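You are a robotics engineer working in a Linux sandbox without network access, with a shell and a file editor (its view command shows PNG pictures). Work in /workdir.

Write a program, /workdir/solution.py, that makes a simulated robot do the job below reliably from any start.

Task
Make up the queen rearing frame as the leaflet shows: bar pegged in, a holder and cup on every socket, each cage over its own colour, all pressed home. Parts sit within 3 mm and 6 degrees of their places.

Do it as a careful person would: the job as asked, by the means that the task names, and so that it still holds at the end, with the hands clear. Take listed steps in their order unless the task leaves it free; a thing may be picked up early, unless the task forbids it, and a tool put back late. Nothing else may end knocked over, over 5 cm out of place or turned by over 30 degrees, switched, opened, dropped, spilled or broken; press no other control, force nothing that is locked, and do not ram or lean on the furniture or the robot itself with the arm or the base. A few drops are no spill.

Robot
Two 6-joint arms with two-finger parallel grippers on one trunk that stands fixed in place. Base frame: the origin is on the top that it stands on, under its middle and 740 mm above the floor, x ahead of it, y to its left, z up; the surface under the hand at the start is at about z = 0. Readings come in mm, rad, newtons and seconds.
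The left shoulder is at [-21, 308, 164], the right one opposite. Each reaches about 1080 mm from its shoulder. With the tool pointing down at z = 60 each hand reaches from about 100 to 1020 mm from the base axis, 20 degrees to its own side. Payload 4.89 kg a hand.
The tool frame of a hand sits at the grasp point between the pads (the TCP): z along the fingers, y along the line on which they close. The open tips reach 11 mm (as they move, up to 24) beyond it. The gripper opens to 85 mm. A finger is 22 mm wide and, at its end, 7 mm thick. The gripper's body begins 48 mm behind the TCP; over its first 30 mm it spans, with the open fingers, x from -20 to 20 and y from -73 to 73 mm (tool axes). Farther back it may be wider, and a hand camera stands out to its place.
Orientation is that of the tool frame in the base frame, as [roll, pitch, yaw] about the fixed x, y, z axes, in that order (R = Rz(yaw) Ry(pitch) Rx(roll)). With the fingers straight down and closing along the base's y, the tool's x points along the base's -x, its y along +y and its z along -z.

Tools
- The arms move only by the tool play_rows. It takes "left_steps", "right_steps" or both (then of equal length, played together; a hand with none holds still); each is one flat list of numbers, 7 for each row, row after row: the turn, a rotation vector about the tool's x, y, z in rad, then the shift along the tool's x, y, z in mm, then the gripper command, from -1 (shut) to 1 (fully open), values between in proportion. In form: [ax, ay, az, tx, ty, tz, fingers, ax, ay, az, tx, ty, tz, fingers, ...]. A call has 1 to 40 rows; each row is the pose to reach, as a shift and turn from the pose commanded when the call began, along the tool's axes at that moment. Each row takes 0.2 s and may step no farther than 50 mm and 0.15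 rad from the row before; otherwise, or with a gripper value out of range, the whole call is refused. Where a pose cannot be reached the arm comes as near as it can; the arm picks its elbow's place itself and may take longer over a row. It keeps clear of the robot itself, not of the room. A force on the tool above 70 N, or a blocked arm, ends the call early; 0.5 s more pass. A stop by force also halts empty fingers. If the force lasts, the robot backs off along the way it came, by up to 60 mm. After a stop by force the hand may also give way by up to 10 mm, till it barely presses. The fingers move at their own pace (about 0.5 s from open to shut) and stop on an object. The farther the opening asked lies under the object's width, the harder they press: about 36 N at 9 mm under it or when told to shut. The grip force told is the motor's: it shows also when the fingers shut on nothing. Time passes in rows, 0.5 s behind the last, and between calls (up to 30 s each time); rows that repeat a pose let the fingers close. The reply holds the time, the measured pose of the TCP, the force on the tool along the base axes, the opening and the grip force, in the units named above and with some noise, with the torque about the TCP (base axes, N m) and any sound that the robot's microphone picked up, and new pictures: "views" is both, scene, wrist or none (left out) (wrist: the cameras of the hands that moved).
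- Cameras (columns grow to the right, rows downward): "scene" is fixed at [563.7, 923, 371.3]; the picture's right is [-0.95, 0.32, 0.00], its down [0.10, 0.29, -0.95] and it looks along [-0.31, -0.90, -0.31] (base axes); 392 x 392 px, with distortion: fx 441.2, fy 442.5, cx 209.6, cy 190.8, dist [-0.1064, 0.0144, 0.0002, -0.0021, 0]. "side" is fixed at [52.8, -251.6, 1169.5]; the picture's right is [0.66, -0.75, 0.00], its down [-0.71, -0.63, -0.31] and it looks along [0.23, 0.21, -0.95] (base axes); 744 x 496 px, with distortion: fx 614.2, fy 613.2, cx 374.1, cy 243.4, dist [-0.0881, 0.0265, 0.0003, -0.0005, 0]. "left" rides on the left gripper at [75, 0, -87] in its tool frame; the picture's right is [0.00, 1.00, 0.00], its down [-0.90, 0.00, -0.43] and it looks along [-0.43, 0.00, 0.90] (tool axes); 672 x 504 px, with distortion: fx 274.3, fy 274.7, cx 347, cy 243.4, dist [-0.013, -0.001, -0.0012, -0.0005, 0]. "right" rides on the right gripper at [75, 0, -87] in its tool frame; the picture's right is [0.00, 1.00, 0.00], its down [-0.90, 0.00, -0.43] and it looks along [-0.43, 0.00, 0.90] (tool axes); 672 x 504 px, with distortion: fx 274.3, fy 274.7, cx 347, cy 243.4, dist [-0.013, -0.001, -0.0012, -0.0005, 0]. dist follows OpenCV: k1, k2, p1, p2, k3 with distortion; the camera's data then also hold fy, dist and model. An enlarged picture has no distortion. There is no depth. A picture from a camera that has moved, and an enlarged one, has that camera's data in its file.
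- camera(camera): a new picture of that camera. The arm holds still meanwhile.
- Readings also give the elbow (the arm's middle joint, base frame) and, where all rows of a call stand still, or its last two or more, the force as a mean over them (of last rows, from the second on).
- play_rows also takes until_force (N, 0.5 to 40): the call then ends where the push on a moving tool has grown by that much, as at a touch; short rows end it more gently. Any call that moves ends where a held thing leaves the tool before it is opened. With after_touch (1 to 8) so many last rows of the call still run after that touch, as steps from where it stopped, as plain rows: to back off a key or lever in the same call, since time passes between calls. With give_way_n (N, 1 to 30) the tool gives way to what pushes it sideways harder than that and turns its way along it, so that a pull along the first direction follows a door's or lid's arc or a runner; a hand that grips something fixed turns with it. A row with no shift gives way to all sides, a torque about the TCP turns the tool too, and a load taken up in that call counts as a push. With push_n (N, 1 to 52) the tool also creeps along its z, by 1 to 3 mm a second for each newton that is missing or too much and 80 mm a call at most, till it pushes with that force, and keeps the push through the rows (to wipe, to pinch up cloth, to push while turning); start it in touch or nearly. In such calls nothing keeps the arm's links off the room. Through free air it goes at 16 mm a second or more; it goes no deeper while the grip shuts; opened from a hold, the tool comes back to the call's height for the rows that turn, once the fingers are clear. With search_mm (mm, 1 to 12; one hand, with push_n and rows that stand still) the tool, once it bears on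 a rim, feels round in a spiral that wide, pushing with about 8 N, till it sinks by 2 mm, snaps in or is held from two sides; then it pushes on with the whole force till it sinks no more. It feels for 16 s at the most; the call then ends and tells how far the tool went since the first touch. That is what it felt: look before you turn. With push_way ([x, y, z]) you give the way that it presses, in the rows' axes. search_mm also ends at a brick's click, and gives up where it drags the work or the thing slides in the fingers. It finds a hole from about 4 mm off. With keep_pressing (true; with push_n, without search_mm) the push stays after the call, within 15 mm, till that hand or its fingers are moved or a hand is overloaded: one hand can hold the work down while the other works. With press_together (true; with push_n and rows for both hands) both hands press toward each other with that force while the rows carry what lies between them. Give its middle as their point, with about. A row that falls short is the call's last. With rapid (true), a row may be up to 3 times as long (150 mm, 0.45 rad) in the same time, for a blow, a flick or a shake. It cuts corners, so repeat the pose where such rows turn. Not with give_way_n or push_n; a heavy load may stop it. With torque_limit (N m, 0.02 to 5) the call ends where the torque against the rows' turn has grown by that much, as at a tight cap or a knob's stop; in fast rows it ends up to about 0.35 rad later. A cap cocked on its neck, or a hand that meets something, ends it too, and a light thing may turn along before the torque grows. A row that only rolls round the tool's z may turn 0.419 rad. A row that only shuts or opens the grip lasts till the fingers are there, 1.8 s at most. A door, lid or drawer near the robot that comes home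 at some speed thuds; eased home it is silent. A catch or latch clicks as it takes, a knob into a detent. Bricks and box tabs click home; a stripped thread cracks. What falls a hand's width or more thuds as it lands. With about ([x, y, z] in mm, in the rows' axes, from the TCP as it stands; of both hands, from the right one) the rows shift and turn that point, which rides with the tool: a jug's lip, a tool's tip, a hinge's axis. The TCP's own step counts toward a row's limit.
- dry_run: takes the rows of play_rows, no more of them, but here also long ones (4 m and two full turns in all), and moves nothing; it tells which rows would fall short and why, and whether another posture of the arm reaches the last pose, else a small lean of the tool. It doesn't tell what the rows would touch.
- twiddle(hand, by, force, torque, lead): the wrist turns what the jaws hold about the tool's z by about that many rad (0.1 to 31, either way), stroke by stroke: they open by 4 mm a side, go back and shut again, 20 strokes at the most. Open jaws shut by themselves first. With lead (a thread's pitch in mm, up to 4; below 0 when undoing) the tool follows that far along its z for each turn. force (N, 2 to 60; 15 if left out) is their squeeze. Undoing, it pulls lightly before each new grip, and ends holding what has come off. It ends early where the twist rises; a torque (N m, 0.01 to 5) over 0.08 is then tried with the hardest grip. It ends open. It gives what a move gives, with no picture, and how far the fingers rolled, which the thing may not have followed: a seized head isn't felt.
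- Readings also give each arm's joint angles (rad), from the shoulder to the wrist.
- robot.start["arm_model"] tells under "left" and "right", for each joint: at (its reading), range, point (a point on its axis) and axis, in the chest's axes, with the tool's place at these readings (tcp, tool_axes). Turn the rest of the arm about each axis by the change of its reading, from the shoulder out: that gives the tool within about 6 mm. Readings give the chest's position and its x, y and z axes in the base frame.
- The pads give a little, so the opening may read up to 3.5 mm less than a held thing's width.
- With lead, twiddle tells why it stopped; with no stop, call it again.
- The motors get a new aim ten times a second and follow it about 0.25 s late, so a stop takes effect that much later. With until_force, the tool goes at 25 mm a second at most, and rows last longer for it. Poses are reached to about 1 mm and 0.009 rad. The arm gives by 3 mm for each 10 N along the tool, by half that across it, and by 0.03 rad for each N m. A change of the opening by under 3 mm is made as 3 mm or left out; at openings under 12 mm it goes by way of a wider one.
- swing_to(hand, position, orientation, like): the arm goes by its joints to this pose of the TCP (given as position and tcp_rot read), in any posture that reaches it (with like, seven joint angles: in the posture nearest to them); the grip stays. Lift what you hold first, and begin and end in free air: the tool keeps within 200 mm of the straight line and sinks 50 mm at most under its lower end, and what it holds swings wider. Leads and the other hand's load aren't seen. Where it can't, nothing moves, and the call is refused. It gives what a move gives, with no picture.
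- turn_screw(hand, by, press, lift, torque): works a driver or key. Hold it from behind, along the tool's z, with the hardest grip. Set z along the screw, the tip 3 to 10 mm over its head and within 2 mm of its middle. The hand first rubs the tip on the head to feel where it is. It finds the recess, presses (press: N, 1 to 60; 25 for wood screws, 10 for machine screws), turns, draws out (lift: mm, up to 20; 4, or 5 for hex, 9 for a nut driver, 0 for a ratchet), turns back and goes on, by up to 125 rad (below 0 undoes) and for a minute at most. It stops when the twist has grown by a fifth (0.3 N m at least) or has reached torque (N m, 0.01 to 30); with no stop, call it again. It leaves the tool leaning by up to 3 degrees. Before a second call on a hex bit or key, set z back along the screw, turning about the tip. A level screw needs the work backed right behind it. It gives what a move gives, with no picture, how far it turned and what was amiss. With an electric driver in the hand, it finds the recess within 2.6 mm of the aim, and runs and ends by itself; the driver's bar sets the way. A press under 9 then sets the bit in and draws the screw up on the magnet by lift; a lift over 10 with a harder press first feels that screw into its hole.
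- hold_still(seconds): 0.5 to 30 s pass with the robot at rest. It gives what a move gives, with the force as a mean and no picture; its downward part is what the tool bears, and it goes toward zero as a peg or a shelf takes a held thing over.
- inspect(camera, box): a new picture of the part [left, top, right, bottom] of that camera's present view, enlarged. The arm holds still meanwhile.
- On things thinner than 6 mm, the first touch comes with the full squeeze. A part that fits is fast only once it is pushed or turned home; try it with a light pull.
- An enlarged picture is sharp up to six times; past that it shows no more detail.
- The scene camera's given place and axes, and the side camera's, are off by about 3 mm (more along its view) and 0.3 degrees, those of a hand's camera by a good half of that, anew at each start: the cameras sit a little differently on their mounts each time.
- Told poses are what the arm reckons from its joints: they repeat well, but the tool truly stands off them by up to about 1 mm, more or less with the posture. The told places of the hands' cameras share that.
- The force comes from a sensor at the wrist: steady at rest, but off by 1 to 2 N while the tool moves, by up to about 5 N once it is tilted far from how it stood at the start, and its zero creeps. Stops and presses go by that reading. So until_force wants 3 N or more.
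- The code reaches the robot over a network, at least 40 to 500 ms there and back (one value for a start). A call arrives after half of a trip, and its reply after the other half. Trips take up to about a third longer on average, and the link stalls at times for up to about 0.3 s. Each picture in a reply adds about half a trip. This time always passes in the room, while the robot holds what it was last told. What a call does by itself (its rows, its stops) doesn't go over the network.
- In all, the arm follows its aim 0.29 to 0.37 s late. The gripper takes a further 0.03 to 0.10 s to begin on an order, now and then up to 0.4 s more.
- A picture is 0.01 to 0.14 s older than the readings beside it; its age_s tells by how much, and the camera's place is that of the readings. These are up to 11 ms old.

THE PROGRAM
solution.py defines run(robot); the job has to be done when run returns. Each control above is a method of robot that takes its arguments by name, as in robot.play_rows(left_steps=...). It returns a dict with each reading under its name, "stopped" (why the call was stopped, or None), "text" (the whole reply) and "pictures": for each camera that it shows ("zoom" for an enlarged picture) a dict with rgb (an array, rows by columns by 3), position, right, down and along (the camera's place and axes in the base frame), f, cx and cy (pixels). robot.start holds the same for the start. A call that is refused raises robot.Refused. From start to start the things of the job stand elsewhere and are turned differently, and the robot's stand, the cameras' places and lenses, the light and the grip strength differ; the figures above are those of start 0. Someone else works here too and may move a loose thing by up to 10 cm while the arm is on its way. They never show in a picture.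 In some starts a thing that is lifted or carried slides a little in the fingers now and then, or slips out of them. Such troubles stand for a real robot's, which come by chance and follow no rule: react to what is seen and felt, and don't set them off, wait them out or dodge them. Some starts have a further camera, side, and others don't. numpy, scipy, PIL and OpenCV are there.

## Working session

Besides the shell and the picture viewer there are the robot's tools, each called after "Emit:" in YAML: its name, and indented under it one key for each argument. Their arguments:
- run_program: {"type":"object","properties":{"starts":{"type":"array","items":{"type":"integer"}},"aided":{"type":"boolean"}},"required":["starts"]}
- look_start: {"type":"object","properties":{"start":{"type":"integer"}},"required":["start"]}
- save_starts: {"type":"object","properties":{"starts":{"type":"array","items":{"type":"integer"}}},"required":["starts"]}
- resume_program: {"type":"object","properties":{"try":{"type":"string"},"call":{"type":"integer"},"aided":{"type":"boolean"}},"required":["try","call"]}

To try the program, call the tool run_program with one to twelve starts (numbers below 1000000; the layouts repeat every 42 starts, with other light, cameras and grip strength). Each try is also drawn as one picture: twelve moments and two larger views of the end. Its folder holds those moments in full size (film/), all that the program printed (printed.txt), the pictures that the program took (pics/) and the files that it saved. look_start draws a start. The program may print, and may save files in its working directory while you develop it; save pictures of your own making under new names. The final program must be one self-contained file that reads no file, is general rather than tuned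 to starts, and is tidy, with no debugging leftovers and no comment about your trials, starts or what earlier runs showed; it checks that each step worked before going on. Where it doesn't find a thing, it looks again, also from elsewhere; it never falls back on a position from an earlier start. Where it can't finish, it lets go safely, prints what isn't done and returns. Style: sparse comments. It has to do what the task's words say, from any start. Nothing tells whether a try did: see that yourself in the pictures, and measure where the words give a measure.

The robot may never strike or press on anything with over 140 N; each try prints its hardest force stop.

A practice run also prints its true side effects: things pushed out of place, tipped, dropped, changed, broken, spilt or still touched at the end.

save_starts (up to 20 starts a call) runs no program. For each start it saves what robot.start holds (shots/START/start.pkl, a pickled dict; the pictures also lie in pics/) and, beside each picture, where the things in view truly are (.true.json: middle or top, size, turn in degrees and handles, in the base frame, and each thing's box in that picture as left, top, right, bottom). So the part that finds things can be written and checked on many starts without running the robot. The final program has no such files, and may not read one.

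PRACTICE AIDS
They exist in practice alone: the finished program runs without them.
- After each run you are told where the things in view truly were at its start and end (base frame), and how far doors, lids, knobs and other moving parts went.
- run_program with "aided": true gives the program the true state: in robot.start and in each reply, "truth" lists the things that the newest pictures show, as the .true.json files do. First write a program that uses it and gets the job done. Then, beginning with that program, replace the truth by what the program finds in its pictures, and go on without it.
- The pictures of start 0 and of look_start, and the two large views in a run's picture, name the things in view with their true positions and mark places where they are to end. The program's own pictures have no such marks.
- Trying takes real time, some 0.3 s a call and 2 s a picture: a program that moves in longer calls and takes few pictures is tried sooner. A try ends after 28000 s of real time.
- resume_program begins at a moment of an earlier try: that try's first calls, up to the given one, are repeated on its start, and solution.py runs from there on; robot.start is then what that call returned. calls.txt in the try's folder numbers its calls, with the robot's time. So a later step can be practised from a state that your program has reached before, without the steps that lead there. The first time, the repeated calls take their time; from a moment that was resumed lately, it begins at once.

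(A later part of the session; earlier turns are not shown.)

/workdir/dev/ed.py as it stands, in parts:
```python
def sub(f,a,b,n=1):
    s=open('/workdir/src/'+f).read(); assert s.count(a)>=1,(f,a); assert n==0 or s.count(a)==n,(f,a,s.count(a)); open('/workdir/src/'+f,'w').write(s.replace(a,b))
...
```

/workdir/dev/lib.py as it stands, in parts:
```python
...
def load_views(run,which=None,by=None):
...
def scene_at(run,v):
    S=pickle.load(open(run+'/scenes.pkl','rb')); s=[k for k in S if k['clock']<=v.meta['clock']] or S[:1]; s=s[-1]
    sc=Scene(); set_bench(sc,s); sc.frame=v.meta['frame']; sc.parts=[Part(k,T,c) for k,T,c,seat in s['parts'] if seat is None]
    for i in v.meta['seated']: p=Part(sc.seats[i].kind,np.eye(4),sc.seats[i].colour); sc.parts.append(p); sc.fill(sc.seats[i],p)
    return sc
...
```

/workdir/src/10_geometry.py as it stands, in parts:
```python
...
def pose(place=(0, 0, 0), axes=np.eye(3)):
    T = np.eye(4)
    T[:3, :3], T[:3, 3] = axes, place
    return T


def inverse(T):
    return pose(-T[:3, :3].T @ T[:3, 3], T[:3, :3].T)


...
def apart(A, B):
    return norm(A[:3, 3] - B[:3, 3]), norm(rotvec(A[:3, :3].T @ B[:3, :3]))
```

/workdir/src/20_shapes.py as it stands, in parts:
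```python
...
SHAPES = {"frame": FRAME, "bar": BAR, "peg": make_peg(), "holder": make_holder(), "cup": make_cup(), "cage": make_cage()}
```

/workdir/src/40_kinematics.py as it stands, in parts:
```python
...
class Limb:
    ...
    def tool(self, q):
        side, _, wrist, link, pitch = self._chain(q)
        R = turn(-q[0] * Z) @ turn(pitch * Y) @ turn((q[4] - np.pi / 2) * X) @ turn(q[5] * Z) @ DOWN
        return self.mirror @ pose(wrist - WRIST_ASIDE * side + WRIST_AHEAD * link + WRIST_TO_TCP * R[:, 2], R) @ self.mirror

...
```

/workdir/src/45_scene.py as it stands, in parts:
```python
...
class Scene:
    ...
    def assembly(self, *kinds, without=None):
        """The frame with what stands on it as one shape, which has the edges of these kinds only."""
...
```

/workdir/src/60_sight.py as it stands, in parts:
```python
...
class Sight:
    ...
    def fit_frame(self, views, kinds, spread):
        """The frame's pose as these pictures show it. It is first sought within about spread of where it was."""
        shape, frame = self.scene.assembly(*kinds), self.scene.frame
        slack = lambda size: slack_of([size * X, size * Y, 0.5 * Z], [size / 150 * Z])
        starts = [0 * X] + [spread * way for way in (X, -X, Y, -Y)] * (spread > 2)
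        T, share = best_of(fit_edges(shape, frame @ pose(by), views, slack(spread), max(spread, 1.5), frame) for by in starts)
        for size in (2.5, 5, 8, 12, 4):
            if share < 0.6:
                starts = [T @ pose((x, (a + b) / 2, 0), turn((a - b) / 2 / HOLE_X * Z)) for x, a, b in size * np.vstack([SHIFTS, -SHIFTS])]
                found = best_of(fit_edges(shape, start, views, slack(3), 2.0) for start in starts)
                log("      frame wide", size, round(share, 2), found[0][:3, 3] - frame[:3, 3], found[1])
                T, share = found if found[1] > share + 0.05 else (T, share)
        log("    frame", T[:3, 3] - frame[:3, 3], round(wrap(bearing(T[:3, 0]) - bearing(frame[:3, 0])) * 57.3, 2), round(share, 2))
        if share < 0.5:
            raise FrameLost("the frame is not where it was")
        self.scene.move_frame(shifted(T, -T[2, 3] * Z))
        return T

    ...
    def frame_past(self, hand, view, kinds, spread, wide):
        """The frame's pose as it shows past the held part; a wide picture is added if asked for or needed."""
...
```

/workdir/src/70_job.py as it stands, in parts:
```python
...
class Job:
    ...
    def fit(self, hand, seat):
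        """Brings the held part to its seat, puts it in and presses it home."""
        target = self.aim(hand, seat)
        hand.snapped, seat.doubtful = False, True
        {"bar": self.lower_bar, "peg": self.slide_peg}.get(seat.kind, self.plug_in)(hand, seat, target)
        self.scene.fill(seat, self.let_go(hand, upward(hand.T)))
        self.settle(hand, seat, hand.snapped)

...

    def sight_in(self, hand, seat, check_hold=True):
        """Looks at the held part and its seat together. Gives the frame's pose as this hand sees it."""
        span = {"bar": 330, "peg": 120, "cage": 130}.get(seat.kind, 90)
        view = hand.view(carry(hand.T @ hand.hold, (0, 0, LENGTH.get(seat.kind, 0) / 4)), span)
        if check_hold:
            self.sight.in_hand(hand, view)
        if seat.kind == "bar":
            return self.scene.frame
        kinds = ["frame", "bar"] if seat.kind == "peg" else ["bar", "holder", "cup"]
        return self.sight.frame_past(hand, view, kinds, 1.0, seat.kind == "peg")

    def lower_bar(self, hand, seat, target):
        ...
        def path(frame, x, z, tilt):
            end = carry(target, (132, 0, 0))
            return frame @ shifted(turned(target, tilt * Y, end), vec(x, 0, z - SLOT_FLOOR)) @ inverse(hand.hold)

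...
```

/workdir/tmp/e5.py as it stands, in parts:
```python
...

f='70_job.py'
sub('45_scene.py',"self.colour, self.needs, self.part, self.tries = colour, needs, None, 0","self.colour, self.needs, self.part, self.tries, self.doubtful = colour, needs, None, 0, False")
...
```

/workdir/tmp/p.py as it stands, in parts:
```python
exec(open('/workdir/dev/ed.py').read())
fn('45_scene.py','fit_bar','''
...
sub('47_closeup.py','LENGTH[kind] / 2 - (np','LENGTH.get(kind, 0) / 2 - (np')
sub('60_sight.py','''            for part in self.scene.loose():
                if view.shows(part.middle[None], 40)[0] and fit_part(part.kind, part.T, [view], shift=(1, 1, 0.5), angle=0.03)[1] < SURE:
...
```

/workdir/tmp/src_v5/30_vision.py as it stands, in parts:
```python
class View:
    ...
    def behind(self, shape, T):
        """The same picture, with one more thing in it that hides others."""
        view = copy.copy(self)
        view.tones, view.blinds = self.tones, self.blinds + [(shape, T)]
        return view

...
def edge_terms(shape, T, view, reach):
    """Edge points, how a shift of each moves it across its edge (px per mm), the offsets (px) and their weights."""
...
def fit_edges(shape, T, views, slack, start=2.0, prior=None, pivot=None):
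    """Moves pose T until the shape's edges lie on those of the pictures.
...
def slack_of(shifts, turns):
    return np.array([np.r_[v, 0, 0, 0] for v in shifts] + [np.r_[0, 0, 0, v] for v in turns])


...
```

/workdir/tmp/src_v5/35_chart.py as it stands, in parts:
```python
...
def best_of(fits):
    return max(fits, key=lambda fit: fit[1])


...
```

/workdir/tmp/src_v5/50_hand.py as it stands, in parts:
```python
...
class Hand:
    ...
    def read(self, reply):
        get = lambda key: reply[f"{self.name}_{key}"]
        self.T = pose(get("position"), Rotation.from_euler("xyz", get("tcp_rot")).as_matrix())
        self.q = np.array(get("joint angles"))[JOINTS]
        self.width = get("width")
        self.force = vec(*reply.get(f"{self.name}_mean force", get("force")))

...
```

```bash
cd /workdir && cat dev/lib.py dev/show.py dev/log.py; cat src/55_plan.py
```

```text
import glob,pickle,json,os,sys
def log(*a): pass
def keep(*a): pass
for _f in sorted(glob.glob('/workdir/src/*.py')): exec(compile(open(_f).read(),_f,'exec'))
np.set_printoptions(precision=2,suppress=True,linewidth=180)
def overlay(view,items,gam=0.75,up=1):
    im=((view.rgb[:,:,::-1]/255.)**gam*255).astype('u1').copy()
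    if up!=1: im=cv2.resize(im,None,fx=up,fy=up,interpolation=cv2.INTER_CUBIC)
    for sh,T in items:
        _,px,n,_=view.edges(sh,T)
        if not len(px): continue
        off,st=view.nearest_edges(px,n,2.0)
        for p,o,s in zip(px,off,st):
            p=(p+0.5)*up-0.5
            cv2.circle(im,(int(p[0]*8),int(p[1]*8)),8,(0,255,0) if s>0.3 and abs(o)<1.5 else (255,0,255),-1,cv2.LINE_AA,3)
    return im
def tile(ims,cols,out,w=None):
    if w: ims=[cv2.resize(i,(w,int(i.shape[0]*w/i.shape[1])),interpolation=cv2.INTER_AREA) for i in ims]
    h=max(i.shape[0] for i in ims); w=max(i.shape[1] for i in ims)
    ims=[np.pad(i,((0,h-i.shape[0]),(0,w-i.shape[1]),(0,0))) for i in ims]
    while len(ims)%cols: ims.append(ims[0]*0)
    cv2.imwrite(out,np.vstack([np.hstack(ims[i:i+cols]) for i in range(0,len(ims),cols)]))
def label(im,t,y=16):
    cv2.putText(im,str(t),(4,y),0,0.55,(0,0,0),3); cv2.putText(im,str(t),(4,y),0,0.55,(0,255,255),1); return im
NOMINAL=pose((74.5,0,-88.5),axes_along(vec(-0.4305,0,0.9026),vec(-0.9,0,-0.43)))
def pview(f):
    p=pickle.load(open(f,'rb')); v=View(p); v.tool=v.told@inverse(NOMINAL); return v
def lview(f):
    d=pickle.load(open(f,'rb'))
    t=d['told']; v=View(dict(rgb=d['rgb'],f=d['f'],cx=d['centre'][0],cy=d['centre'][1],position=t[:3,3],along=t[:3,2],down=t[:3,1]),d['tool'],d.get('mount',np.eye(4)),[(hand_shape(d.get('w',85)),d['tool'])])
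    v.meta=d; return v
def jview(f):
    d=json.load(open(f[:-4]+'.json')); d['rgb']=cv2.imread(f)[:,:,::-1].copy(); v=View(d); v.tool=v.told@inverse(NOMINAL); return v
def load_views(run,which=None,by=None):
    log=pickle.load(open(f'{run}/views.pkl','rb')); files=sorted(glob.glob(f'{run}/pics/*.json'),key=lambda f:int(os.path.basename(f).split('_')[0]))
    js=[json.load(open(f)) for f in files]; out=[]; k=0
    for i,m in enumerate(log):
        j=k
        while j<len(js) and not (norm(np.subtract(js[j]['position'],m['told'][:3,3]))<0.06 and abs(js[j]['f']-m['f'])<0.06 and abs(js[j]['cx']-m['centre'][0])<0.06): j+=1
        if j==len(js): out.append(None); continue
        k=j+1
        if (which is not None and i not in which) or (by and m['by'] not in by): out.append(None); continue
        d=dict(js[j]); d['rgb']=cv2.imread(files[j][:-5]+'.png')[:,:,::-1].copy()
        v=View(d,m['tool'],m['mount'],[(hand_shape(m['w']),m['tool'])]); v.robot=np.vstack(LIMB[m['hand']].balls(m['q'][m['hand']])[:2]+LIMB[OTHER[m['hand']]].balls(m['q'][OTHER[m['hand']]])+[rod((0,0,20),(-100,0,500),48)]); v.meta=m; v.number=i; v.file=files[j]; out.append(v)
    return [v for v in out if v is not None]
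def truth_of(start):
    th={}
    for f in glob.glob(f'/workdir/shots/{start%42 if start>43 else start}/pics/*.true.json'):
        for t in json.load(open(f))['things']: th[(t['name'],tuple(t['centre']))]=t
    return list(th.values())

START=pickle.load(open('/workdir/shots/0/start.pkl','rb'))
LIMB={n:Limb(START['arm_model'][n],vec(*START['chest position'])) for n in('left','right')}; OTHER={'left':'right','right':'left'}
def chart_image(ov):
    ov.chart=Chart(*ov.corners,1.5); a,b=0,1e-9
    for v in ov.views:
        w=ov.chart.weight(v,ov.scene.ground(v),ov.z)[...,None]; a=a+w*ov.chart.warp(v,v.rgb,ov.z); b=b+w
    return (a/b).astype('u1')[:,:,::-1].copy()
def draw_on(chart,im,hulls,col):
    for h in hulls: cv2.polylines(im,[cv2.convexHull((((h[:,:2]-chart.low)/chart.cell)[:,::-1]*8).astype('i4'))],True,col,1,cv2.LINE_AA,3)
class FakeRobot:
    start=START
    def camera(self,camera): return {'pictures':START['pictures']}
def fake_hands(sc):
    L,R=Hand(FakeRobot(),'left',sc),Hand(FakeRobot(),'right',sc); L.other,R.other=R,L
    for H in(L,R): H.q=H.home; H.T=H.limb.tool(H.home)
    return L,R
def seat_all(sc,n):
    for s in sc.seats[:n]:
        s.part=Part(s.kind,np.eye(4),s.colour); s.part.seat=s; sc.parts.append(s.part)
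    sc.move_frame(sc.frame)
def scene_at(run,v):
    S=pickle.load(open(run+'/scenes.pkl','rb')); s=[k for k in S if k['clock']<=v.meta['clock']] or S[:1]; s=s[-1]
    sc=Scene(); set_bench(sc,s); sc.frame=v.meta['frame']; sc.parts=[Part(k,T,c) for k,T,c,seat in s['parts'] if seat is None]
    for i in v.meta['seated']: p=Part(sc.seats[i].kind,np.eye(4),sc.seats[i].colour); sc.parts.append(p); sc.fill(sc.seats[i],p)
    return sc
def show(run,ns,out='tmp/a.png',cols=2,w=560,plain=False):
    ims=[]
    for v in load_views(run,ns):
        m=v.meta; sc=scene_at(run,v); items=[(sc.assembly('frame','bar','holder','cup','cage'),sc.frame)]
        held=[(SHAPES[m['held'][0]],v.tool@m['held'][1])] if m['held'] else []
        items+=[(p.shape,p.T) for p in sc.loose()] if not held else []
        ims.append(label(overlay(v,[] if plain else items+held,0.6),v.number))
    tile(ims,cols,out,w)

def set_bench(sc,s):
    sc.bench=s['bench']; sc.easel=s.get('easel',sc.bench@pose(160*X))
    sc.mats=dict(zip(MATS,s.get('mats',[sc.bench@pose(y*Y) for y in MAT_PLACES])))
def scene_of(run,k=0):
    s=pickle.load(open(f'/workdir/runs/{run}/scenes.pkl','rb'))[k]; sc=Scene(); set_bench(sc,s); sc.frame=s['frame']
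    sc.parts=[Part(k,T,c) for k,T,c,seat in s['parts'] if seat is None]
    for k,T,c,i in s['parts']:
        if i is not None: p=Part(k,T,c); sc.parts.append(p); sc.fill(sc.seats[i],p)
    return sc
import sys; sys.path.insert(0,'/workdir/dev')
from lib import *
run=glob.glob("/workdir/runs/"+sys.argv[1]+("" if "start" in sys.argv[1] else "*"))[0]; a=[x for x in sys.argv[2:] if x!='p']; ns=[int(x) for x in a]
show(run,ns,cols=2 if len(ns)<5 else 3,w=560 if len(ns)<5 else 420,plain='p' in sys.argv)
import pickle,time,sys,traceback
np.set_printoptions(precision=1,suppress=True,linewidth=220,legacy='1.25')
_clock=[0,0]; _views=[]; _f=open('log.txt','w'); _kept=[]
import resource
def log(*a):
    if a and a[0]=='SEAT': a+=('MB',resource.getrusage(0).ru_maxrss//1024,'cpu',int(time.process_time()))
    print('%4d'%_clock[0],*[('%.2f'%x if isinstance(x,float) else x) for x in a],file=_f,flush=True)
def keep(sc):
    _kept.append(dict(clock=_clock[0],bench=sc.bench,easel=sc.easel,mats=[sc.mats[m] for m in MATS],frame=sc.frame,parts=[(p.kind,p.T,p.colour,sc.seats.index(p.seat) if p.seat else None) for p in sc.parts])); pickle.dump(_kept,open('scenes.pkl','wb'))
_call=Hand.call
def _c(self,control,**k):
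    r=_call(self,control,**k); _clock[0]=r.get('clock',_clock[0]); _clock[1]+=1
    if r.get('heard') and r['heard']!='snap': log('      HEARD',r['heard'])
    if r.get('truth'):
        global _pegs
        now=[(t['centre'],t['tilt']) for t in r['truth'] if t['name']=='locking peg' and 55<t['centre'][2]<72]
        if [t for _,t in now]!=_pegs: log('      TRUE PEGS',now,sys._getframe(2).f_code.co_name,sys._getframe(3).f_code.co_name)
        _pegs=[t for _,t in now]
    return r
_pegs=[]
Hand.call=_c
_view=Hand.view
def _rec(self,*a,**k):
    v=_view(self,*a,**k); by=sys._getframe(1).f_code.co_name
    _views.append(dict(told=v.told,f=v.f,centre=v.centre,tool=v.tool,mount=self.mount,w=self.width,hand=self.name,q={self.name:self.q,self.other.name:self.other.q},by=by,clock=_clock[0],call=_clock[1],frame=self.scene.frame,
        held=self.held and (self.held.kind,self.hold),seated=[i for i,s in enumerate(self.scene.seats) if s.part]))
    pickle.dump(_views,open('views.pkl','wb')); v.number=len(_views)-1
    if by not in('sweep',): log('        view',v.number,by,'call',_clock[1])
    return v
Hand.view=_rec
_run=run
def run(robot):
    try: _run(robot)
    except BaseException: log(traceback.format_exc()); raise
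    finally:
        import resource; log('cpu',time.process_time(),'MB',resource.getrusage(0).ru_maxrss//1024)
# Where the pads may take a part: the stretch along its axis, the best point and length of contact, and its width.
# Flat sides can also be taken on a line that lies higher than the axis by rise.
Grip = collections.namedtuple("Grip", "low high best enough width rise", defaults=[0])
GRIPS = {"bar": Grip(-70, 70, 0, 20, 20.0), "peg": Grip(41, 59, 52, 12, 14.0), "holder": Grip(6.8, 19.8, 14, 9, 16.0),
         "cup": Grip(7, 17, 12.5, 7, 11.6), "cage": Grip(0, 66, 48, 18, 23.5)}
PITCHES = np.radians([0, 15, 30, 38, 45, 52, 60, 75, 90, 105, 120, 135, 150, 165, 180])
ALL_ROUND = np.linspace(-np.pi, np.pi, 24, endpoint=False)
LEEWAY = 3.5  # how far each finger opens to let go
SHOVE = 30.0


class Grasp:
    """A tool pose at a part, the part's pose in the tool, its width there and how far the fingers open beforehand."""

    def __init__(self, T, part_pose, width, opening, cost, short, cramped):
        self.T, self.hold, self.width, self.opening = T, inverse(T) @ part_pose, width, opening
        self.cost, self.short, self.up = cost, short, -T[:3, 2] if cramped else upward(T)


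def upward(T):
    """The steepest way up that keeps a part between the fingers."""
    return unit(Z - T[:3, 1] * T[2, 1])


def spins(kind):
    return {"bar": [0], "peg": ALL_ROUND[::6]}.get(kind, ALL_ROUND)


def grip_axes(part, for_moving):
    """Poses whose z is a line that the pads can take, with the fingers closing along y: (pose, grip, cost)."""
    T, grip = part.T, GRIPS[part.kind]
    if part.kind == "bar":
        grips = [(grip, 0)] + [(Grip(x - 12, x + 12, x, 20, 20.0, 7), 3 + abs(x) / 20) for x in SOCKETS[1:4]]
        ways = [(T @ pose((0, 0, 6), axes_along(X, -Y)), grip, cost) for grip, cost in grips]
        return ways + [(T @ pose((0, 0, 11), axes_along(X, way)), Grip(-8, 8, 0, 16, SOCKET_TOP, 3), 0) for way in (Z, -Z)] * for_moving
    if part.kind == "peg":
        grips = [(grip, 0), (grip._replace(rise=4), 4)] + [(Grip(8, 38, 30, 14, 6.0), 3)] * for_moving
        return [(T @ pose(axes=turn(spin * Z)), grip, cost) for spin in spins("peg") for grip, cost in grips]
    A = pose(T[:3, 3], axes_along(T[:3, 2], np.cross(T[:3, 2], Z)))
    if abs(T[2, 2]) > 0.8:
        return [(A @ pose(axes=turn(spin * Z)), grip, 0) for spin in ALL_ROUND]
    ways = [(A @ pose(axes=turn(roll * Z)), grip, 6 * abs(roll)) for roll in (0, -0.17, 0.17, -0.35, 0.35)]
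    if for_moving:
        reach = RADIUS[part.kind] * 0.45
        ways.append((A @ pose((0, 0, LENGTH[part.kind] / 2), axes_along(-Y, Z)), Grip(-reach, reach, 0, 2 * reach, LENGTH[part.kind]), 1.5))
    return ways


@functools.lru_cache(None)
def tip_places(grip, pitch):
    """Places of the fingertips at which the pads hold the line well, and the cost of each."""
    low, high, best, enough, _, rise = grip
    ahead, across = vec(-np.sin(pitch), 0, -np.cos(pitch)), vec(np.cos(pitch), 0, -np.sin(pitch))
    along = np.arange(max(low - 8, best - 50), min(high + 12, best + 50), max(1.5, (high - low) / 16))
    tips = np.array([(x, 0, z) for x in np.arange(-10, 9, 1.0) for z in along])
    line = np.arange(low + 0.25, high, 0.5)
    offsets = line[:, None] * Z - tips[:, None]
    depth, aside = -offsets @ ahead, np.abs(offsets @ across)
    held = (depth > 0.7) & (depth < 28) & (aside < 10.3)
    count = held.sum(1).clip(1)
    contact, middle, aside = count / 2, (held * line).sum(1) / count, (held * aside).sum(1) / count
    cost = 10 * (1 - contact / enough).clip(0) + 3 * np.abs(middle - best) / (high - low) * (1 + 3 * (low < -50)) + 0.05 * aside
    cost += 0.5 * (5 - (held * depth).max(1)).clip(0) + 0.05 * ((held * depth).max(1) - 14).clip(0)
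    keep = contact >= 0.55 * enough
    return tips[keep] + rise * X, cost[keep]


def tightness(room):
    return np.where(room < 0.7, np.inf, 2.5 * (2.2 - room).clip(0))


def finger_sweep(width, opening):
    return np.vstack([finger_balls(opening), finger_balls(width)[finger_balls(width)[:, 2] > tip_reach(width) - 8]])


class Planner:
    """Finds ways to take a part and to bring it to its seat, or else to a free place on the table."""

    def __init__(self, scene, part, allowance=0.0):
        self.scene, self.part, self.obstacles = scene, part, scene.obstacles(without=[part])
        self.assembly, self.picks, self.allowance = scene.assembly(), {}, allowance

    def finger_cost(self, T, width, opening, shifts=np.zeros((1, 3))):
        balls = placed(T, finger_sweep(width, opening))
        tips = balls[finger_sweep(width, opening)[:, 2] > tip_reach(width) - 8][::3]
        cost = tightness(self.obstacles.rooms(tips, shifts, 2.5) + self.allowance)
        free = np.isfinite(cost)
        if free.any():
            cost[free] = tightness(self.obstacles.rooms(balls, shifts[free], 2.5) + self.allowance)
        return cost

    def seat_cost(self, seat, hold, width, shifts):
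        """What the fingers' room at the seat costs for each shift of the hold, and how far short of home they must stop."""
        home, out = self.scene.frame @ seat.T, self.scene.frame[:3, :3] @ seat.out
        costs, shorts = [], []
        for spin, short in itertools.product(ALL_ROUND[::6] if seat.kind != "bar" else [0], (0, 2.0) if seat.kind in ("holder", "cup") else [0]):
            P = shifted(home @ pose(axes=turn(spin * Z)), short * out)
            if (P @ hold)[2, 2] < -0.3:
                costs.append(self.finger_cost(P @ hold, width, width + 2 * LEEWAY, shifts @ P[:3, :3].T) + short)
                shorts.append(short)
        return (np.min(costs, 0), np.take(shorts, np.argmin(costs, 0))) if costs else (np.full(len(shifts), np.inf),) * 2

    def grasps(self, seat=None):
        """The grasps for which the fingers have room, best first. With a seat, they must have room there too."""
        found, at_seat = [], {}
        cramped = min(norm(self.part.middle[:2] - foot) for foot in self.scene.feet) < 165
        for (A, grip, extra), pitch in itertools.product(grip_axes(self.part, seat is None), PITCHES):
            width = grip.width
            T = A @ pose(axes=axes_along((-np.sin(pitch), 0, -np.cos(pitch)) * np.ones(3), Y)) @ pose(-tip_reach(width) * Z)
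            tips, costs = tip_places(grip, pitch)
            tilt, shifts, shorts = between(T[:3, 2], -Z), tips @ A[:3, :3].T, np.zeros(len(tips))
            if tilt > 1.1 or not len(tips):
                continue
            spun = A if between(A[:3, 2], self.part.T[:3, 2]) < 0.1 else self.part.T
            if seat:
                if (grip, pitch) not in at_seat:
                    at_seat[grip, pitch] = self.seat_cost(seat, inverse(spun) @ T, width, shifts @ spun[:3, :3])
                costs, shorts = costs + at_seat[grip, pitch][0], at_seat[grip, pitch][1]
            if self.part.kind == "peg" and width < GRIPS["peg"].width:
                head = Obstacles([block(self.part.T, *self.part.shape.boxes[0])])
                costs = costs + tightness(head.rooms(placed(T, finger_balls(width)), shifts, 2.5))
            usable = np.flatnonzero(np.isfinite(costs))
            for margin, toll in ((4.5, 0), (3.0, 0.8), (1.8, 2.5)) if len(usable) else ():
                total = costs[usable] + self.finger_cost(T, width, width + 2 * margin, shifts[usable])
                i = usable[total.argmin()]
                if np.isfinite(total.min()):
                    cost = total.min() + toll + extra + 1.2 * tilt ** 2
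                    found += [Grasp(shifted(T, shifts[i]) @ side, spun, width, width + 2 * margin, cost, shorts[i], cramped)
                              for side in (np.eye(4), FLIP)]
                    if total.min() < costs.min() + 0.8:
                        break
        return sorted(found, key=lambda grasp: grasp.cost)

    def arm_cost(self, hand, poses):
        """What it costs a hand to reach these poses, one after the other."""
        qs = [hand.posture(T) for T in poses]
        if any(q is None for q in qs) or np.ptp(qs, axis=0).max() > 1.5:
            return np.inf
        room = min(hand.arm_room(q, T, self.obstacles) for q, T in zip(qs, poses))
        return np.inf if room < 2 else 0.25 * max(12 - room, 0) + 0.5 * max(abs(qs[0][5]) - 2.4, 0) + 2 * max(abs(qs[0][4] - np.pi / 2) - 0.7, 0)

    def pick_cost(self, hand, grasp):
        if (hand, grasp) not in self.picks:
            cost = self.arm_cost(hand, [grasp.T, shifted(grasp.T, 75 * grasp.up)])
            self.picks[hand, grasp] = cost + norm(grasp.T[:2, 3] - hand.foot) / 600
        return self.picks[hand, grasp]

    def placing(self, hand, hold, width, goal, out=Z, depth=0.0, floor=-np.inf):
        """The best tool pose that brings the held part to a goal, spun about its axis as need be, and its cost.

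        Where the fingers would touch the floor first, the part is let go a little higher.
        """
        best, back, fingers = (np.inf, None), inverse(self.scene.frame), finger_sweep(width, width + 2 * LEEWAY)
        tools = [goal @ pose(axes=turn(spin * Z)) @ inverse(hold) for spin in spins(self.part.kind)]
        for T in sorted(tools, key=lambda T: T[2, 2]):
            drop = max(floor + 1.5 - (placed(T, fingers) @ (0, 0, 1, -1)).min(), 0)
            cost, T = 1.2 * between(T[:3, 2], -Z) ** 2 + 0.5 * drop, shifted(T, drop * Z)
            q = hand.posture(T) if T[2, 2] < -0.3 and drop < 9 and cost < best[0] else None
            if q is None:
                continue
            entry = shifted(T, (depth + 5) * out)
            cost += 0.1 * norm(q - hand.home) + self.finger_cost(T, width, width + 2 * LEEWAY, np.outer((0, depth / 2, depth), out)).max()
            cost += 2 * self.assembly.hides(carry(back, [goal[:3, 3] + (depth + 1) * out]), carry(back @ entry, hand.camera[:3, 3]))[0]
            if cost < best[0]:
                best = min(best, (cost + self.arm_cost(hand, [T, entry, shifted(entry, 45 * Z)]), T), key=lambda option: option[0])
        return best

    def seating(self, hand, hold, grasp, seat):
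        out = self.scene.frame[:3, :3] @ seat.out
        return self.placing(hand, hold, grasp.width, shifted(self.scene.frame @ seat.T, grasp.short * out), out, seat.depth - grasp.short)

    def pressing(self, hand, top):
        """A tool pose with the shut fingertips on this point."""
        tools = [pose(top + tip_reach(0) * Z, turn(yaw * Z) @ DOWN) for yaw in ALL_ROUND]
        tools = [(T, norm(q - hand.q)) for T in tools if (q := hand.posture(T)) is not None]
        for T, _ in sorted(tools, key=lambda tool: tool[1]):
            if self.obstacles.room(placed(T, finger_balls(0))) > 2 and self.arm_cost(hand, [T, shifted(T, 40 * Z)]) < 1:
                return T
        return None

    def cheapest(self, hands, grasps, delivery):
        """The least cost of picking and delivering, with the hand and the grasp for that."""
        least, best, known = np.inf, (None, None), {}
        for grasp, hand in itertools.product(grasps, hands):
            if grasp.cost + 1.2 > least:
                break
            cost, key = grasp.cost + self.pick_cost(hand, grasp), (hand, *np.round(grasp.hold[:3, 2:], 1).flat)
            if cost < least:
                if key not in known:
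                    known[key] = delivery(hand, grasp)[0]
                if cost + known[key] < least:
                    least, best = cost + known[key], (hand, grasp)
        return least, *best

    def direct(self, hands, seat):
        """The cost, hand and grasp of bringing the part straight to its seat."""
        return self.cheapest(hands, self.grasps(seat), lambda hand, grasp: self.seating(hand, grasp.hold, grasp, seat))

    def taking(self, hands, seat=None):
        """The cost, hand and grasp of just taking hold of the part, which may be in its seat."""
        return self.cheapest(hands, self.grasps(seat), lambda *_: (0, None))

    def shoves(self):
        """Where shut fingertips can begin to push the part aside, or to topple a bar that is not upright: (cost, pose, way)."""
        part, found = self.part, []
        heights = carry(part.T, np.vstack(part.shape.hulls))[:, 2]
        levels = heights.min() + np.arange(2.5, np.ptp(heights) - 2, 3.5)[:4]
        ways = map(heading, bearing(part.T[:3, 0]) + ALL_ROUND[6::12] if part.kind == "bar" else ALL_ROUND)
        own, balls = Obstacles(part.solids()), placed(part.T, part.balls()) + (0, 0, 1, -2)
        for way, z, spin in itertools.product(ways, levels, ALL_ROUND[::6]):
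            T = pose((*part.middle[:2], z + tip_reach(0)), axes_along(-Z, turn(spin * Z) @ way))
            backs = np.outer(np.arange(8, 70, 2), -way)
            T = shifted(T, backs[np.argmax(own.rooms(placed(T, finger_balls(0)), backs, 3) > 2.5)])
            path = np.outer(np.linspace(0, SHOVE, 7), way)
            in_the_way = -self.obstacles.rooms(balls, path[2:], 0).sum()
            found.append((self.finger_cost(T, 0, 0, path).max() + 0.5 * in_the_way + 0.1 * z, T, way))
        return sorted((shove for shove in found if shove[0] < np.inf), key=lambda shove: shove[0])

    def shoving(self, hands):
        """The hand, its first pose and its way for a shove, if possible one after which the part can be taken."""
        plans, before = {}, self.part.T
        for (_, T, way), hand in itertools.product(self.shoves(), hands):
            if tuple(way) not in plans and self.arm_cost(hand, [T, shifted(T, SHOVE * way), shifted(T, 50 * Z)]) < np.inf:
                plans[tuple(way)] = hand, T, way
                self.part.T = shifted(before, (SHOVE - 3) * way)
                cost = Planner(self.scene, self.part).taking(hands)[0]
                self.part.T = before
                if cost < np.inf:
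                    return hand, T, way
        return next(iter(plans.values()), (None, None, None))

    def free_spots(self):
        """A few level places with room round them, best first. The bar is only turned over where it lies."""
        scene, found = self.scene, []
        if self.part.kind == "bar":
            return [self.part.middle - 10 * Z + by * self.part.T[:3, 2] for by in (0, 20, -20) if self.part.T[2, 2] < 0.7]
        spots = [carry(scene.bench, (x, y, 0)) for x in range(-180, 121, 20) for y in range(-460, 461, 20)]
        spots = [p * (1, 1, 0) + scene.level(p) * Z for p in spots if all(scene.level(p + 35 * d) == scene.level(p) for d in (X, -X, Y, -Y))]
        spots.sort(key=lambda p: 0.3 * norm(p - self.part.middle) + abs(min(norm(p[:2] - foot) for foot in scene.feet) - 440) + 2 * max(250 - p[0], 0))
        for radius, p in itertools.product((110, 60), spots):
            if all(norm(p - other) > 90 for other in found) and self.obstacles.room(np.array([[*p + (radius + 1) * Z, radius]])) > 0.9:
                found.append(p)
        return found[:4]

    def resting_goals(self, spot):
        """Poses to leave the part in at a spot. A bar on its side is rolled so far that it falls upright."""
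        kind, now = self.part.kind, self.part.T[:3, :3]
        if kind == "bar":
            return [shifted(laid(kind, turn(roll * np.cross(now[:, 2], Z)) @ now), spot) for roll in (1.0, 0.85)]
        homeward = bearing(min((foot - spot[:2] for foot in self.scene.feet), key=norm))
        turns = np.array([0, 1, -1, 4, 3, -3, 2, -2]) * np.pi / 4
        axes = [np.eye(3)] * (kind == "cup") + [axes_along(heading(homeward + by), heading(homeward + by + np.pi / 2)) for by in turns]
        axes += [turn(by * Z) @ now for by in turns[:3]]
        return [shifted(laid(kind, R), spot) for R in axes]

    def staging(self, hands, seat):
        """The cost, hand and grasp of moving the part to where it is easier to take, and the tool's pose there."""
        grasps, before, best = self.grasps(), self.part.T, (np.inf, None, None, None)
        for spot in self.free_spots() if grasps else ():
            for goal in self.resting_goals(spot):
                laying = lambda hand, grasp: self.placing(hand, grasp.hold, grasp.width, goal, floor=spot[2])
                cost, hand, grasp = self.cheapest(hands, grasps, laying)
                if cost + 3 < best[0]:
                    self.part.T = goal
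                    onward = min(Planner(self.scene, self.part).direct(hands, seat)[0], 30)
                    self.part.T = before
                    best = min(best, (cost + onward, hand, grasp, laying(hand, grasp)[1]), key=lambda plan: plan[0])
                    if onward < 7:
                        return best
        return best
```

```bash
cd /workdir && cat > tmp/t60.py <<'E'
import sys; sys.path.insert(0,'/workdir/dev')
from lib import *
run=glob.glob('/workdir/runs/'+sys.argv[1])[0]
def support(shape,T,views,way):
    tot=0;n=0
    for v in views:
        pts,g,off,w=edge_terms(shape,T,v,2.0)
        if len(pts):
            c=(g@way)**2/(g**2).sum(1); tot+=(c*w).sum(); n+=c.sum()
    return tot,n
for v in load_views(run,by=sys.argv[2].split(',')):
    m=v.meta; sc=scene_at(run,v)
    kind=m['held'][0] if m['held'] else None
    if len(sys.argv)>3 and str(kind) not in sys.argv[3]: continue
    kinds=['frame','bar'] if kind in('peg',None) or m['by']!='sight_in' else ['bar','holder','cup']
    vv=v.behind(SHAPES[kind],v.tool@m['held'][1]) if kind else v
    sh=sc.assembly(*kinds); F=sc.frame
    T,s=fit_edges(sh,F,[vv],slack_of([X,Y,0.5*Z],[Z/150]),1.5,F)
    print(v.number,m['by'],kind,round(m['clock']),(inverse(F)@T)[:3,3],round(s,2),np.round(support(sh,T,[vv],F[:3,0]),1),np.round(support(sh,T,[vv],F[:3,1]),1))
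E
python3 tmp/t60.py 048_start45 aim,sight_in,frame_past,press peg,None | head -60; python3 tmp/t60.py 048_start44 aim,sight_in,frame_past peg | head -40
```

```text
111 press None 533 [ 0.37 -0.24  0.09] 0.6 [ 40.9 223. ] [323.9 479.3]
128 aim peg 670 [-0.39  0.29 -0.14] 0.85 [ 6.9 11.9] [27. 33.]
129 frame_past peg 670 [ 0.82 -0.19  0.18] 0.83 [35.5 66.2] [212.7 279.2]
130 aim peg 675 [ 0.4   0.31 -0.21] 0.86 [ 8.7 14.9] [33.9 39.9]
131 frame_past peg 675 [ 0.14 -0.11 -0.05] 0.81 [47.  81.6] [236.8 324.6]
132 sight_in peg 683 [ 0.48  0.13 -0.13] 0.57 [14.6 37.8] [12.4 17.5]
133 frame_past peg 683 [ 0.39 -0.31 -0.11] 0.73 [ 8.2 41. ] [ 81.2 116.9]
134 sight_in peg 696 [1.2  1.05 0.18] 0.58 [15.9 38.2] [11.8 18.6]
135 frame_past peg 696 [0.16 0.34 0.11] 0.73 [ 4.4 40.8] [ 92.1 127. ]
136 sight_in peg 699 [1.31 0.39 0.21] 0.45 [14.8 37.8] [2.9 7.3]
137 frame_past peg 699 [ 0.38  0.21 -0.  ] 0.71 [ 5.2 40.4] [ 84.3 119. ]
138 sight_in peg 712 [-0.56  0.8  -0.02] 0.58 [16.7 36.7] [12.3 18.6]
139 frame_past peg 712 [-0.11 -0.02  0.16] 0.74 [18.1 46.6] [ 84.5 124.1]
140 sight_in peg 715 [0.12 0.33 0.15] 0.44 [15.3 39. ] [3.3 8.4]
141 frame_past peg 715 [0.48 0.21 0.13] 0.74 [16.8 40.3] [69.8 98.4]
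142 sight_in peg 728 [0.49 1.2  0.04] 0.61 [18.1 39.8] [12.2 19.3]
143 frame_past peg 728 [0.54 0.54 0.2 ] 0.75 [15.8 45.4] [ 89.1 130.4]
144 sight_in peg 731 [ 0.45  0.53 -0.04] 0.56 [18.5 39.3] [10.5 18.4]
145 frame_past peg 731 [ 0.79 -0.13  0.02] 0.72 [16.5 46.9] [ 79.4 121. ]
146 sight_in peg 744 [-0.16  1.06  0.03] 0.56 [14.3 36.7] [11.4 18.2]
147 frame_past peg 744 [0.32 0.29 0.14] 0.72 [17.1 42.1] [ 83.2 121. ]
148 sight_in peg 748 [0.84 0.26 0.15] 0.46 [17.2 40.9] [2.8 7.4]
149 frame_past peg 748 [ 0.95 -0.02  0.12] 0.7 [16.7 45.5] [64.  98.2]
150 sight_in peg 761 [ 0.08  0.93 -0.01] 0.65 [14.7 36.7] [15.7 20.1]
151 frame_past peg 761 [0.36 0.28 0.17] 0.76 [14.8 39.7] [ 89.8 128.5]
173 aim peg 950 [-0.58  0.76 -0.13] 0.81 [ 7.9 12.9] [26.8 34.1]
174 frame_past peg 950 [0.52 0.24 0.29] 0.81 [26.9 53.6] [211.2 281.4]
175 sight_in peg 958 [ 0.15 -0.05 -0.01] 0.4 [12.9 38.8] [3.  7.4]
176 frame_past peg 958 [ 0.51 -0.2  -0.02] 0.71 [16.5 39.3] [63.7 95.7]
177 sight_in peg 996 [ 0.    0.74 -0.11] 0.86 [0. 2.] [18.  21.5]
178 frame_past peg 996 [-0.17  0.44  0.05] 0.88 [16.6 29.8] [208.1 259.2]
187 aim peg 1158 [-0.37  0.   -0.18] 0.8 [ 9.5 25.8] [27.8 34.1]
188 frame_past peg 1158 [ 0.22 -0.31 -0.39] 0.81 [37.3 72.4] [240.4 307.3]
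189 sight_in peg 1166 [-0.93 -0.13  0.03] 0.79 [28.4 44.6] [5.2 6.8]
190 frame_past peg 1166 [-0.64 -0.18 -0.16] 0.87 [25.3 44.6] [77.1 89.9]
191 sight_in peg 1199 [ 0.42  0.57 -0.18] 0.7 [4.7 5.9] [11.6 25.4]
192 frame_past peg 1199 [ 0.41  0.5  -0.29] 0.83 [17.5 32.6] [204.  255.9]
200 press None 1286 [ 0.63  0.34 -0.05] 0.59 [ 97.3 185.3] [126.5 312.7]
206 press None 1367 [ 0.26 -0.35  0.07] 0.46 [37.6 94.3] [112.3 387.7]
218 press None 1532 [0.43 0.09 0.42] 0.67 [115.8 193.7] [171.  362.4]
232 press None 1703 [ 0.18 -0.2   0.14] 0.63 [111.  195.6] [150.4 340.5]
250 press None 1892 [0.49 0.36 0.25] 0.55 [ 97.  205.6] [100.1 297.9]
256 press None 1988 [ 0.12 -0.54  0.21] 0.63 [123.4 203.6] [112.5 279.2]
262 press None 2095 [ 0.21 -0.28  0.4 ] 0.73 [135.3 187.1] [168.8 313.7]
268 press None 2198 [0.26 0.08 0.37] 0.7 [121.7 181.8] [155.8 302.3]
274 press None 2294 [ 0.12 -0.03 -0.02] 0.67 [119.1 186.2] [145.3 308.5]
280 press None 2417 [-0.1  -0.13  0.21] 0.57 [106.8 221.6] [112.2 284.1]
286 press None 2521 [ 0.98 -0.7  -0.76] 0.74 [105.2 183.5] [305.6 478.4]
292 press None 2613 [ 0.74  0.12 -0.17] 0.72 [ 95.5 175.3] [357.2 571.6]
298 press None 2713 [ 0.3   0.19 -0.01] 0.85 [39.  54.2] [149.4 215.2]
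312 press None 2893 [ 0.61  0.19 -0.05] 0.74 [ 78.3 132.3] [253.1 431.4]
318 press None 2987 [0.05 0.3  0.06] 0.68 [25.  47.7] [ 90.5 153.2]
80 aim peg 464 [0. 0. 0.] 0.0 [0 0] [0 0]
81 frame_past peg 464 [0.83 0.33 0.4 ] 0.75 [124.8 231.6] [319.3 516.6]
82 sight_in peg 471 [ 0.02 -0.14  0.4 ] 0.52 [28.  68.1] [34.8 97.5]
83 frame_past peg 471 [-0.1  -0.51  0.42] 0.69 [ 86.5 168.6] [187.  367.5]
84 sight_in peg 482 [-0.05  0.09  0.49] 0.48 [34.4 88.6] [ 40.8 103.9]
85 frame_past peg 482 [-0.12  0.67  0.6 ] 0.68 [ 87.6 170.4] [197.5 377.7]
86 sight_in peg 484 [ 0.11 -0.28  0.28] 0.5 [27.2 69.4] [43.7 98.4]
87 frame_past peg 484 [-0.01  0.2   0.44] 0.69 [ 90.7 169.2] [201.2 367.7]
88 sight_in peg 514 [-0.23  0.92  0.43] 0.36 [ 43.3 131. ] [ 47.2 237.2]
89 frame_past peg 514 [-0.29  0.76  0.29] 0.63 [ 96.2 192.6] [233.7 489. ]
94 aim peg 572 [ 0.64 -0.42  0.04] 0.64 [18.6 48.9] [23.5 39.8]
95 frame_past peg 572 [ 0.79 -0.17 -0.16] 0.72 [102.2 194.4] [219.2 370. ]
96 aim peg 576 [-0.06 -0.4   0.22] 0.53 [15.8 38.1] [15.2 29.9]
97 frame_past peg 576 [-0.02 -0.11  0.01] 0.74 [ 94.2 174.7] [208.3 332.2]
98 sight_in peg 583 [-0.66  1.18 -0.16] 0.83 [25.  36.7] [11.1 14.8]
99 frame_past peg 583 [-0.44  0.04 -0.06] 0.87 [28.5 36.8] [67.2 83.5]
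100 sight_in peg 614 [0.34 0.13 0.36] 0.67 [ 8.1 13.3] [19.3 30. ]
101 frame_past peg 614 [ 0.77  0.85 -0.04] 0.79 [32.6 57.5] [144.3 214.5]
```

```bash
cd /workdir && python3 dev/show.py 048_start45 111 129 132 133
```

```text
(no output)
```

View /workdir/tmp/a.png

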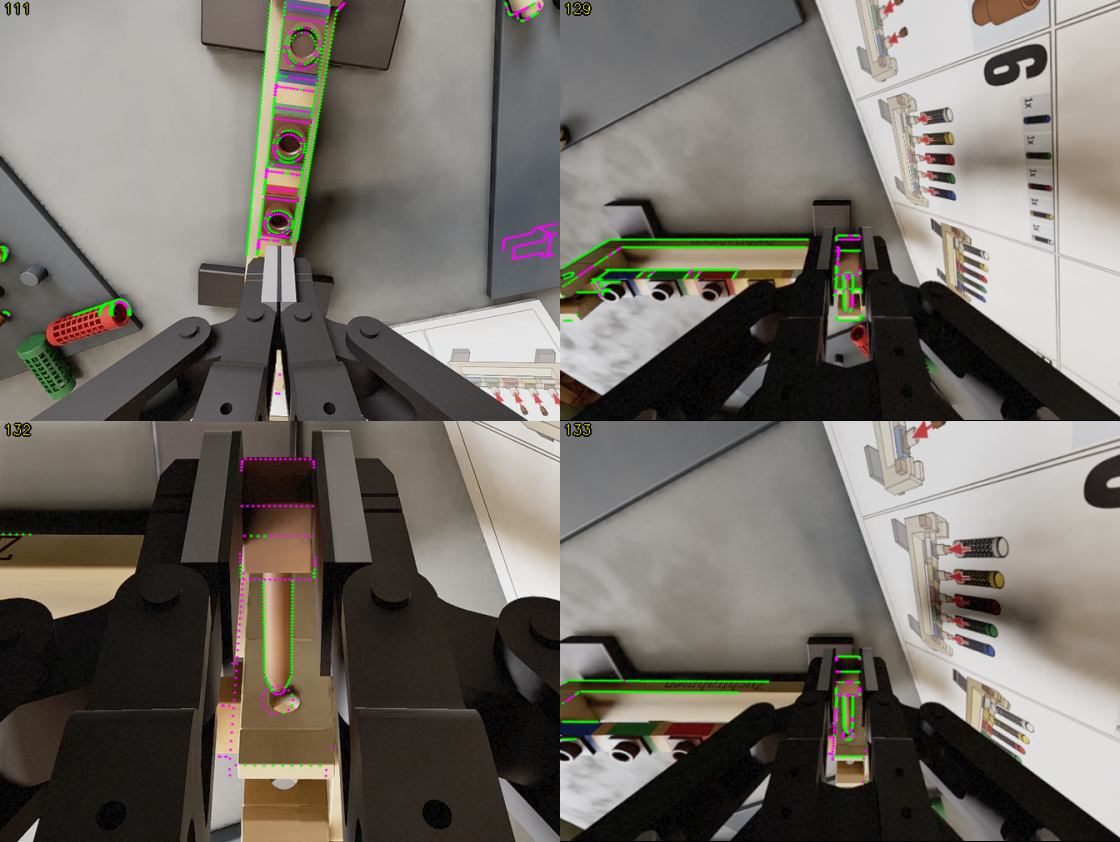

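```bash
cd /workdir && cp -r src tmp/src_v6 && grep -n "def best_of" -A4 src/*.py && cat > tmp/e1.py <<'E'
exec(open('/workdir/dev/ed.py').read())
sub('60_sight.py','''        starts = [0 * X] + [spread * way for way in (X, -X, Y, -Y)] * (spread > 2)
        T, share = best_of(fit_edges(shape, frame @ pose(by), views, slack(spread), max(spread, 1.5), frame) for by in starts)
''','''        starts = [0 * X] + [spread * way for way in (X, -X, Y, -Y)] * (spread > 2)
        fits = [fit_edges(shape, frame @ pose(by), views, slack(spread), max(spread, 1.5), frame) for by in starts]
        T, share = max(fits, key=lambda fit: fit[1] - 0.01 * apart(fit[0], frame)[0])
''')
sub('70_job.py','''        kinds = ["frame", "bar"] if seat.kind == "peg" else ["bar", "holder", "cup"]
        return self.sight.frame_past(hand, view, kinds, 1.0, seat.kind == "peg")
''','''        if seat.kind == "peg":
            return self.sight.frame_past(hand, view, ["frame", "bar"], 2.1, True)
        return self.sight.frame_past(hand, view, ["bar", "holder", "cup"], 1.0, False)
''')
E
python3 tmp/e1.py; cat > tmp/t61.py <<'E'
import sys,time; sys.path.insert(0,'/workdir/dev')
from lib import *
for run in sorted(glob.glob('/workdir/runs/'+sys.argv[1])):
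  print(run)
  M=pickle.load(open(run+'/views.pkl','rb'))
  want=[i for i,m in enumerate(M) if m['by']=='sight_in' and m['held'] and m['held'][0]=='peg']
  pb=[i for i,m in enumerate(M) if m['by']=='press' and m['seated']==[0]]
  for i in pb+want:
    V=load_views(run,[i] if i in pb else [i,i+1]); v=V[0]; m=v.meta; sc=scene_at(run,v)
    V=[w.behind(SHAPES['peg'],w.tool@V[-1].meta['held'][1]) for w in V] if i not in pb else V
    sh=sc.assembly('frame','bar') if i not in pb else sc.assembly('frame'); F=sc.frame; t=time.time()
    sl=lambda s:slack_of([s*X,s*Y,0.5*Z],[s*Z/150])
    fits=[fit_edges(sh,F@pose(by),V,sl(2.1),2.1,F) for by in (0*X,2.1*X,-2.1*X,2.1*Y,-2.1*Y)]
    print(' ',i,m['by'],' | '.join('%5.1f %4.1f %.2f'%(*(inverse(F)@T)[:2,3],s) for T,s in fits),round(time.time()-t,1))
E
python3 tmp/t61.py '048_start4[0-9]'
```

```text
src/35_chart.py:71:def best_of(fits):
src/35_chart.py-72-    return max(fits, key=lambda fit: fit[1])
src/35_chart.py-73-
src/35_chart.py-74-
src/35_chart.py-75-def ramp(value, low, high):
/workdir/runs/048_start42
  77 press   1.0 -0.3 0.92 |   1.0 -0.3 0.92 |   1.0 -0.3 0.92 |   0.4  0.8 0.37 |   1.0 -0.3 0.92 0.3
  82 sight_in  -0.5 -0.1 0.69 |   1.1 -0.2 0.55 |  -0.5 -0.1 0.68 |  -0.5 -0.2 0.68 |   0.1 -0.3 0.67 1.0
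  84 sight_in   0.6  0.2 0.66 |   0.9  0.2 0.65 |  -0.8  0.2 0.62 |   0.0  0.4 0.63 |  -0.0 -3.1 0.35 1.0
  94 sight_in   0.0 -0.5 0.79 |   0.1 -0.6 0.78 |  -0.1 -0.5 0.78 |   0.0 -0.5 0.79 |   0.1 -0.6 0.79 1.1
  96 sight_in   0.0  0.6 0.71 |   0.0  0.6 0.72 |   0.0  0.5 0.71 |   0.1  0.5 0.68 |   0.4 -2.5 0.35 1.1
/workdir/runs/048_start44
  77 press   0.2 -0.2 0.95 |   0.2 -0.2 0.95 |   0.2 -0.2 0.94 |   0.2 -0.2 0.95 |   0.2 -0.2 0.95 0.3
  82 sight_in   0.0 -0.6 0.63 |   2.2 -0.6 0.43 |  -1.6 -0.5 0.46 |  -0.0  1.6 0.36 |  -0.1 -0.8 0.41 1.0
  84 sight_in  -0.1  0.7 0.62 |   2.1  0.6 0.43 |  -1.9  0.6 0.44 |  -0.0  0.7 0.60 |  -0.1 -1.8 0.32 1.1
  86 sight_in   0.1  0.2 0.64 |   2.2  0.2 0.45 |  -1.8  0.2 0.46 |   0.1  1.7 0.32 |   0.1 -2.1 0.33 1.1
  88 sight_in  -0.3  0.8 0.57 |   2.2  0.5 0.41 |  -1.7  0.6 0.40 |  -0.2  1.6 0.55 |  -0.3 -2.3 0.31 1.1
  98 sight_in  -0.6 -0.1 0.81 |   0.4 -0.0 0.71 |  -0.6 -0.1 0.81 |  -0.6 -0.1 0.81 |  -0.6 -0.1 0.81 1.0
  100 sight_in   0.8  0.7 0.75 |   1.3  0.5 0.75 |  -1.2  0.4 0.65 |   0.9  0.8 0.75 |   0.4 -2.5 0.30 1.0
/workdir/runs/048_start45
  111 press   1.8 -0.1 0.97 |   1.8 -0.1 0.97 |  -0.4 -0.1 0.91 |  -2.4  3.5 0.45 |  -0.5 -0.1 0.91 0.3
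  132 sight_in   0.5 -0.1 0.69 |   2.9 -0.1 0.70 |  -1.7 -0.3 0.78 |   0.5 -0.0 0.69 |   0.5 -0.1 0.69 1.0
  134 sight_in   1.3  0.7 0.68 |   2.5  0.6 0.66 |  -2.1  0.5 0.76 |   1.3  0.8 0.68 |   1.0  0.2 0.61 1.0
  136 sight_in   1.4  0.2 0.68 |   1.4  0.2 0.68 |  -2.7  0.2 0.75 |   1.4  0.2 0.68 |   1.4  0.4 0.67 1.0
  138 sight_in  -0.5  0.3 0.68 |   1.6  0.3 0.65 |  -3.6  0.1 0.75 |  -0.5  0.3 0.68 |  -0.2  0.1 0.63 0.9
  140 sight_in   0.1  0.3 0.67 |   2.1  0.2 0.64 |  -3.2  0.2 0.74 |   0.1  0.2 0.67 |   0.0  0.2 0.66 1.0
  142 sight_in   0.5  0.9 0.69 |   2.3  1.0 0.66 |  -3.3  0.6 0.75 |   0.5  0.9 0.70 |  -0.2 -0.6 0.48 1.0
  144 sight_in   0.5  0.1 0.66 |   2.0  0.1 0.65 |  -3.3 -0.1 0.70 |   0.5  0.1 0.66 |   0.5  0.1 0.66 0.9
  146 sight_in  -0.1  0.5 0.66 |   1.9  0.5 0.65 |  -1.8  0.4 0.60 |  -0.1  0.5 0.66 |  -0.2  0.4 0.63 1.0
  148 sight_in   0.9  0.0 0.64 |   2.0  0.1 0.61 |  -3.8 -0.0 0.73 |   0.9  0.0 0.64 |   0.8 -0.0 0.63 1.0
  150 sight_in   0.1  0.7 0.71 |   1.4  0.7 0.67 |  -1.5  0.6 0.64 |   0.1  0.7 0.71 |   0.1  0.5 0.70 1.0
  175 sight_in   0.1 -0.2 0.63 |   2.3 -0.2 0.63 |  -2.0 -0.2 0.77 |   0.1 -0.2 0.63 |   0.1 -0.3 0.62 1.0
  177 sight_in   0.0  0.6 0.87 |   1.7  0.6 0.80 |  -1.6  0.5 0.81 |   0.0  0.6 0.87 |  -0.2 -2.1 0.24 1.0
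  189 sight_in  -0.9 -0.2 0.84 |   1.3 -0.2 0.59 |  -0.9 -0.2 0.84 |  -0.9 -0.2 0.84 |  -0.9 -0.2 0.84 1.0
  191 sight_in   0.5  0.5 0.82 |   0.5  0.5 0.82 |  -0.7  0.4 0.75 |   0.5  0.5 0.82 |   0.5  0.4 0.81 1.0
/workdir/runs/048_start48
  77 press   0.1 -0.0 0.96 |   0.1 -0.0 0.96 |   0.1 -0.0 0.96 |   0.1  2.8 0.35 |   0.1 -0.0 0.96 0.3
  82 sight_in  -0.3 -0.1 0.72 |  -0.2 -0.1 0.71 |  -0.4 -0.1 0.72 |  -0.3 -0.1 0.72 |  -0.3 -0.1 0.72 1.0
  84 sight_in  -0.4  0.2 0.71 |   0.1  0.1 0.67 |  -0.7  0.2 0.71 |  -0.4  0.6 0.61 |  -0.9 -2.9 0.36 1.0
  94 sight_in  -0.0  0.0 0.77 |   1.0 -0.1 0.53 |  -1.5 -0.1 0.59 |  -0.2  0.1 0.70 |  -0.1 -0.3 0.75 1.0
  96 sight_in   0.1  0.0 0.69 |   0.2  0.2 0.68 |  -0.8  0.2 0.69 |   0.2  0.5 0.63 |   0.1 -0.3 0.67 1.0
```

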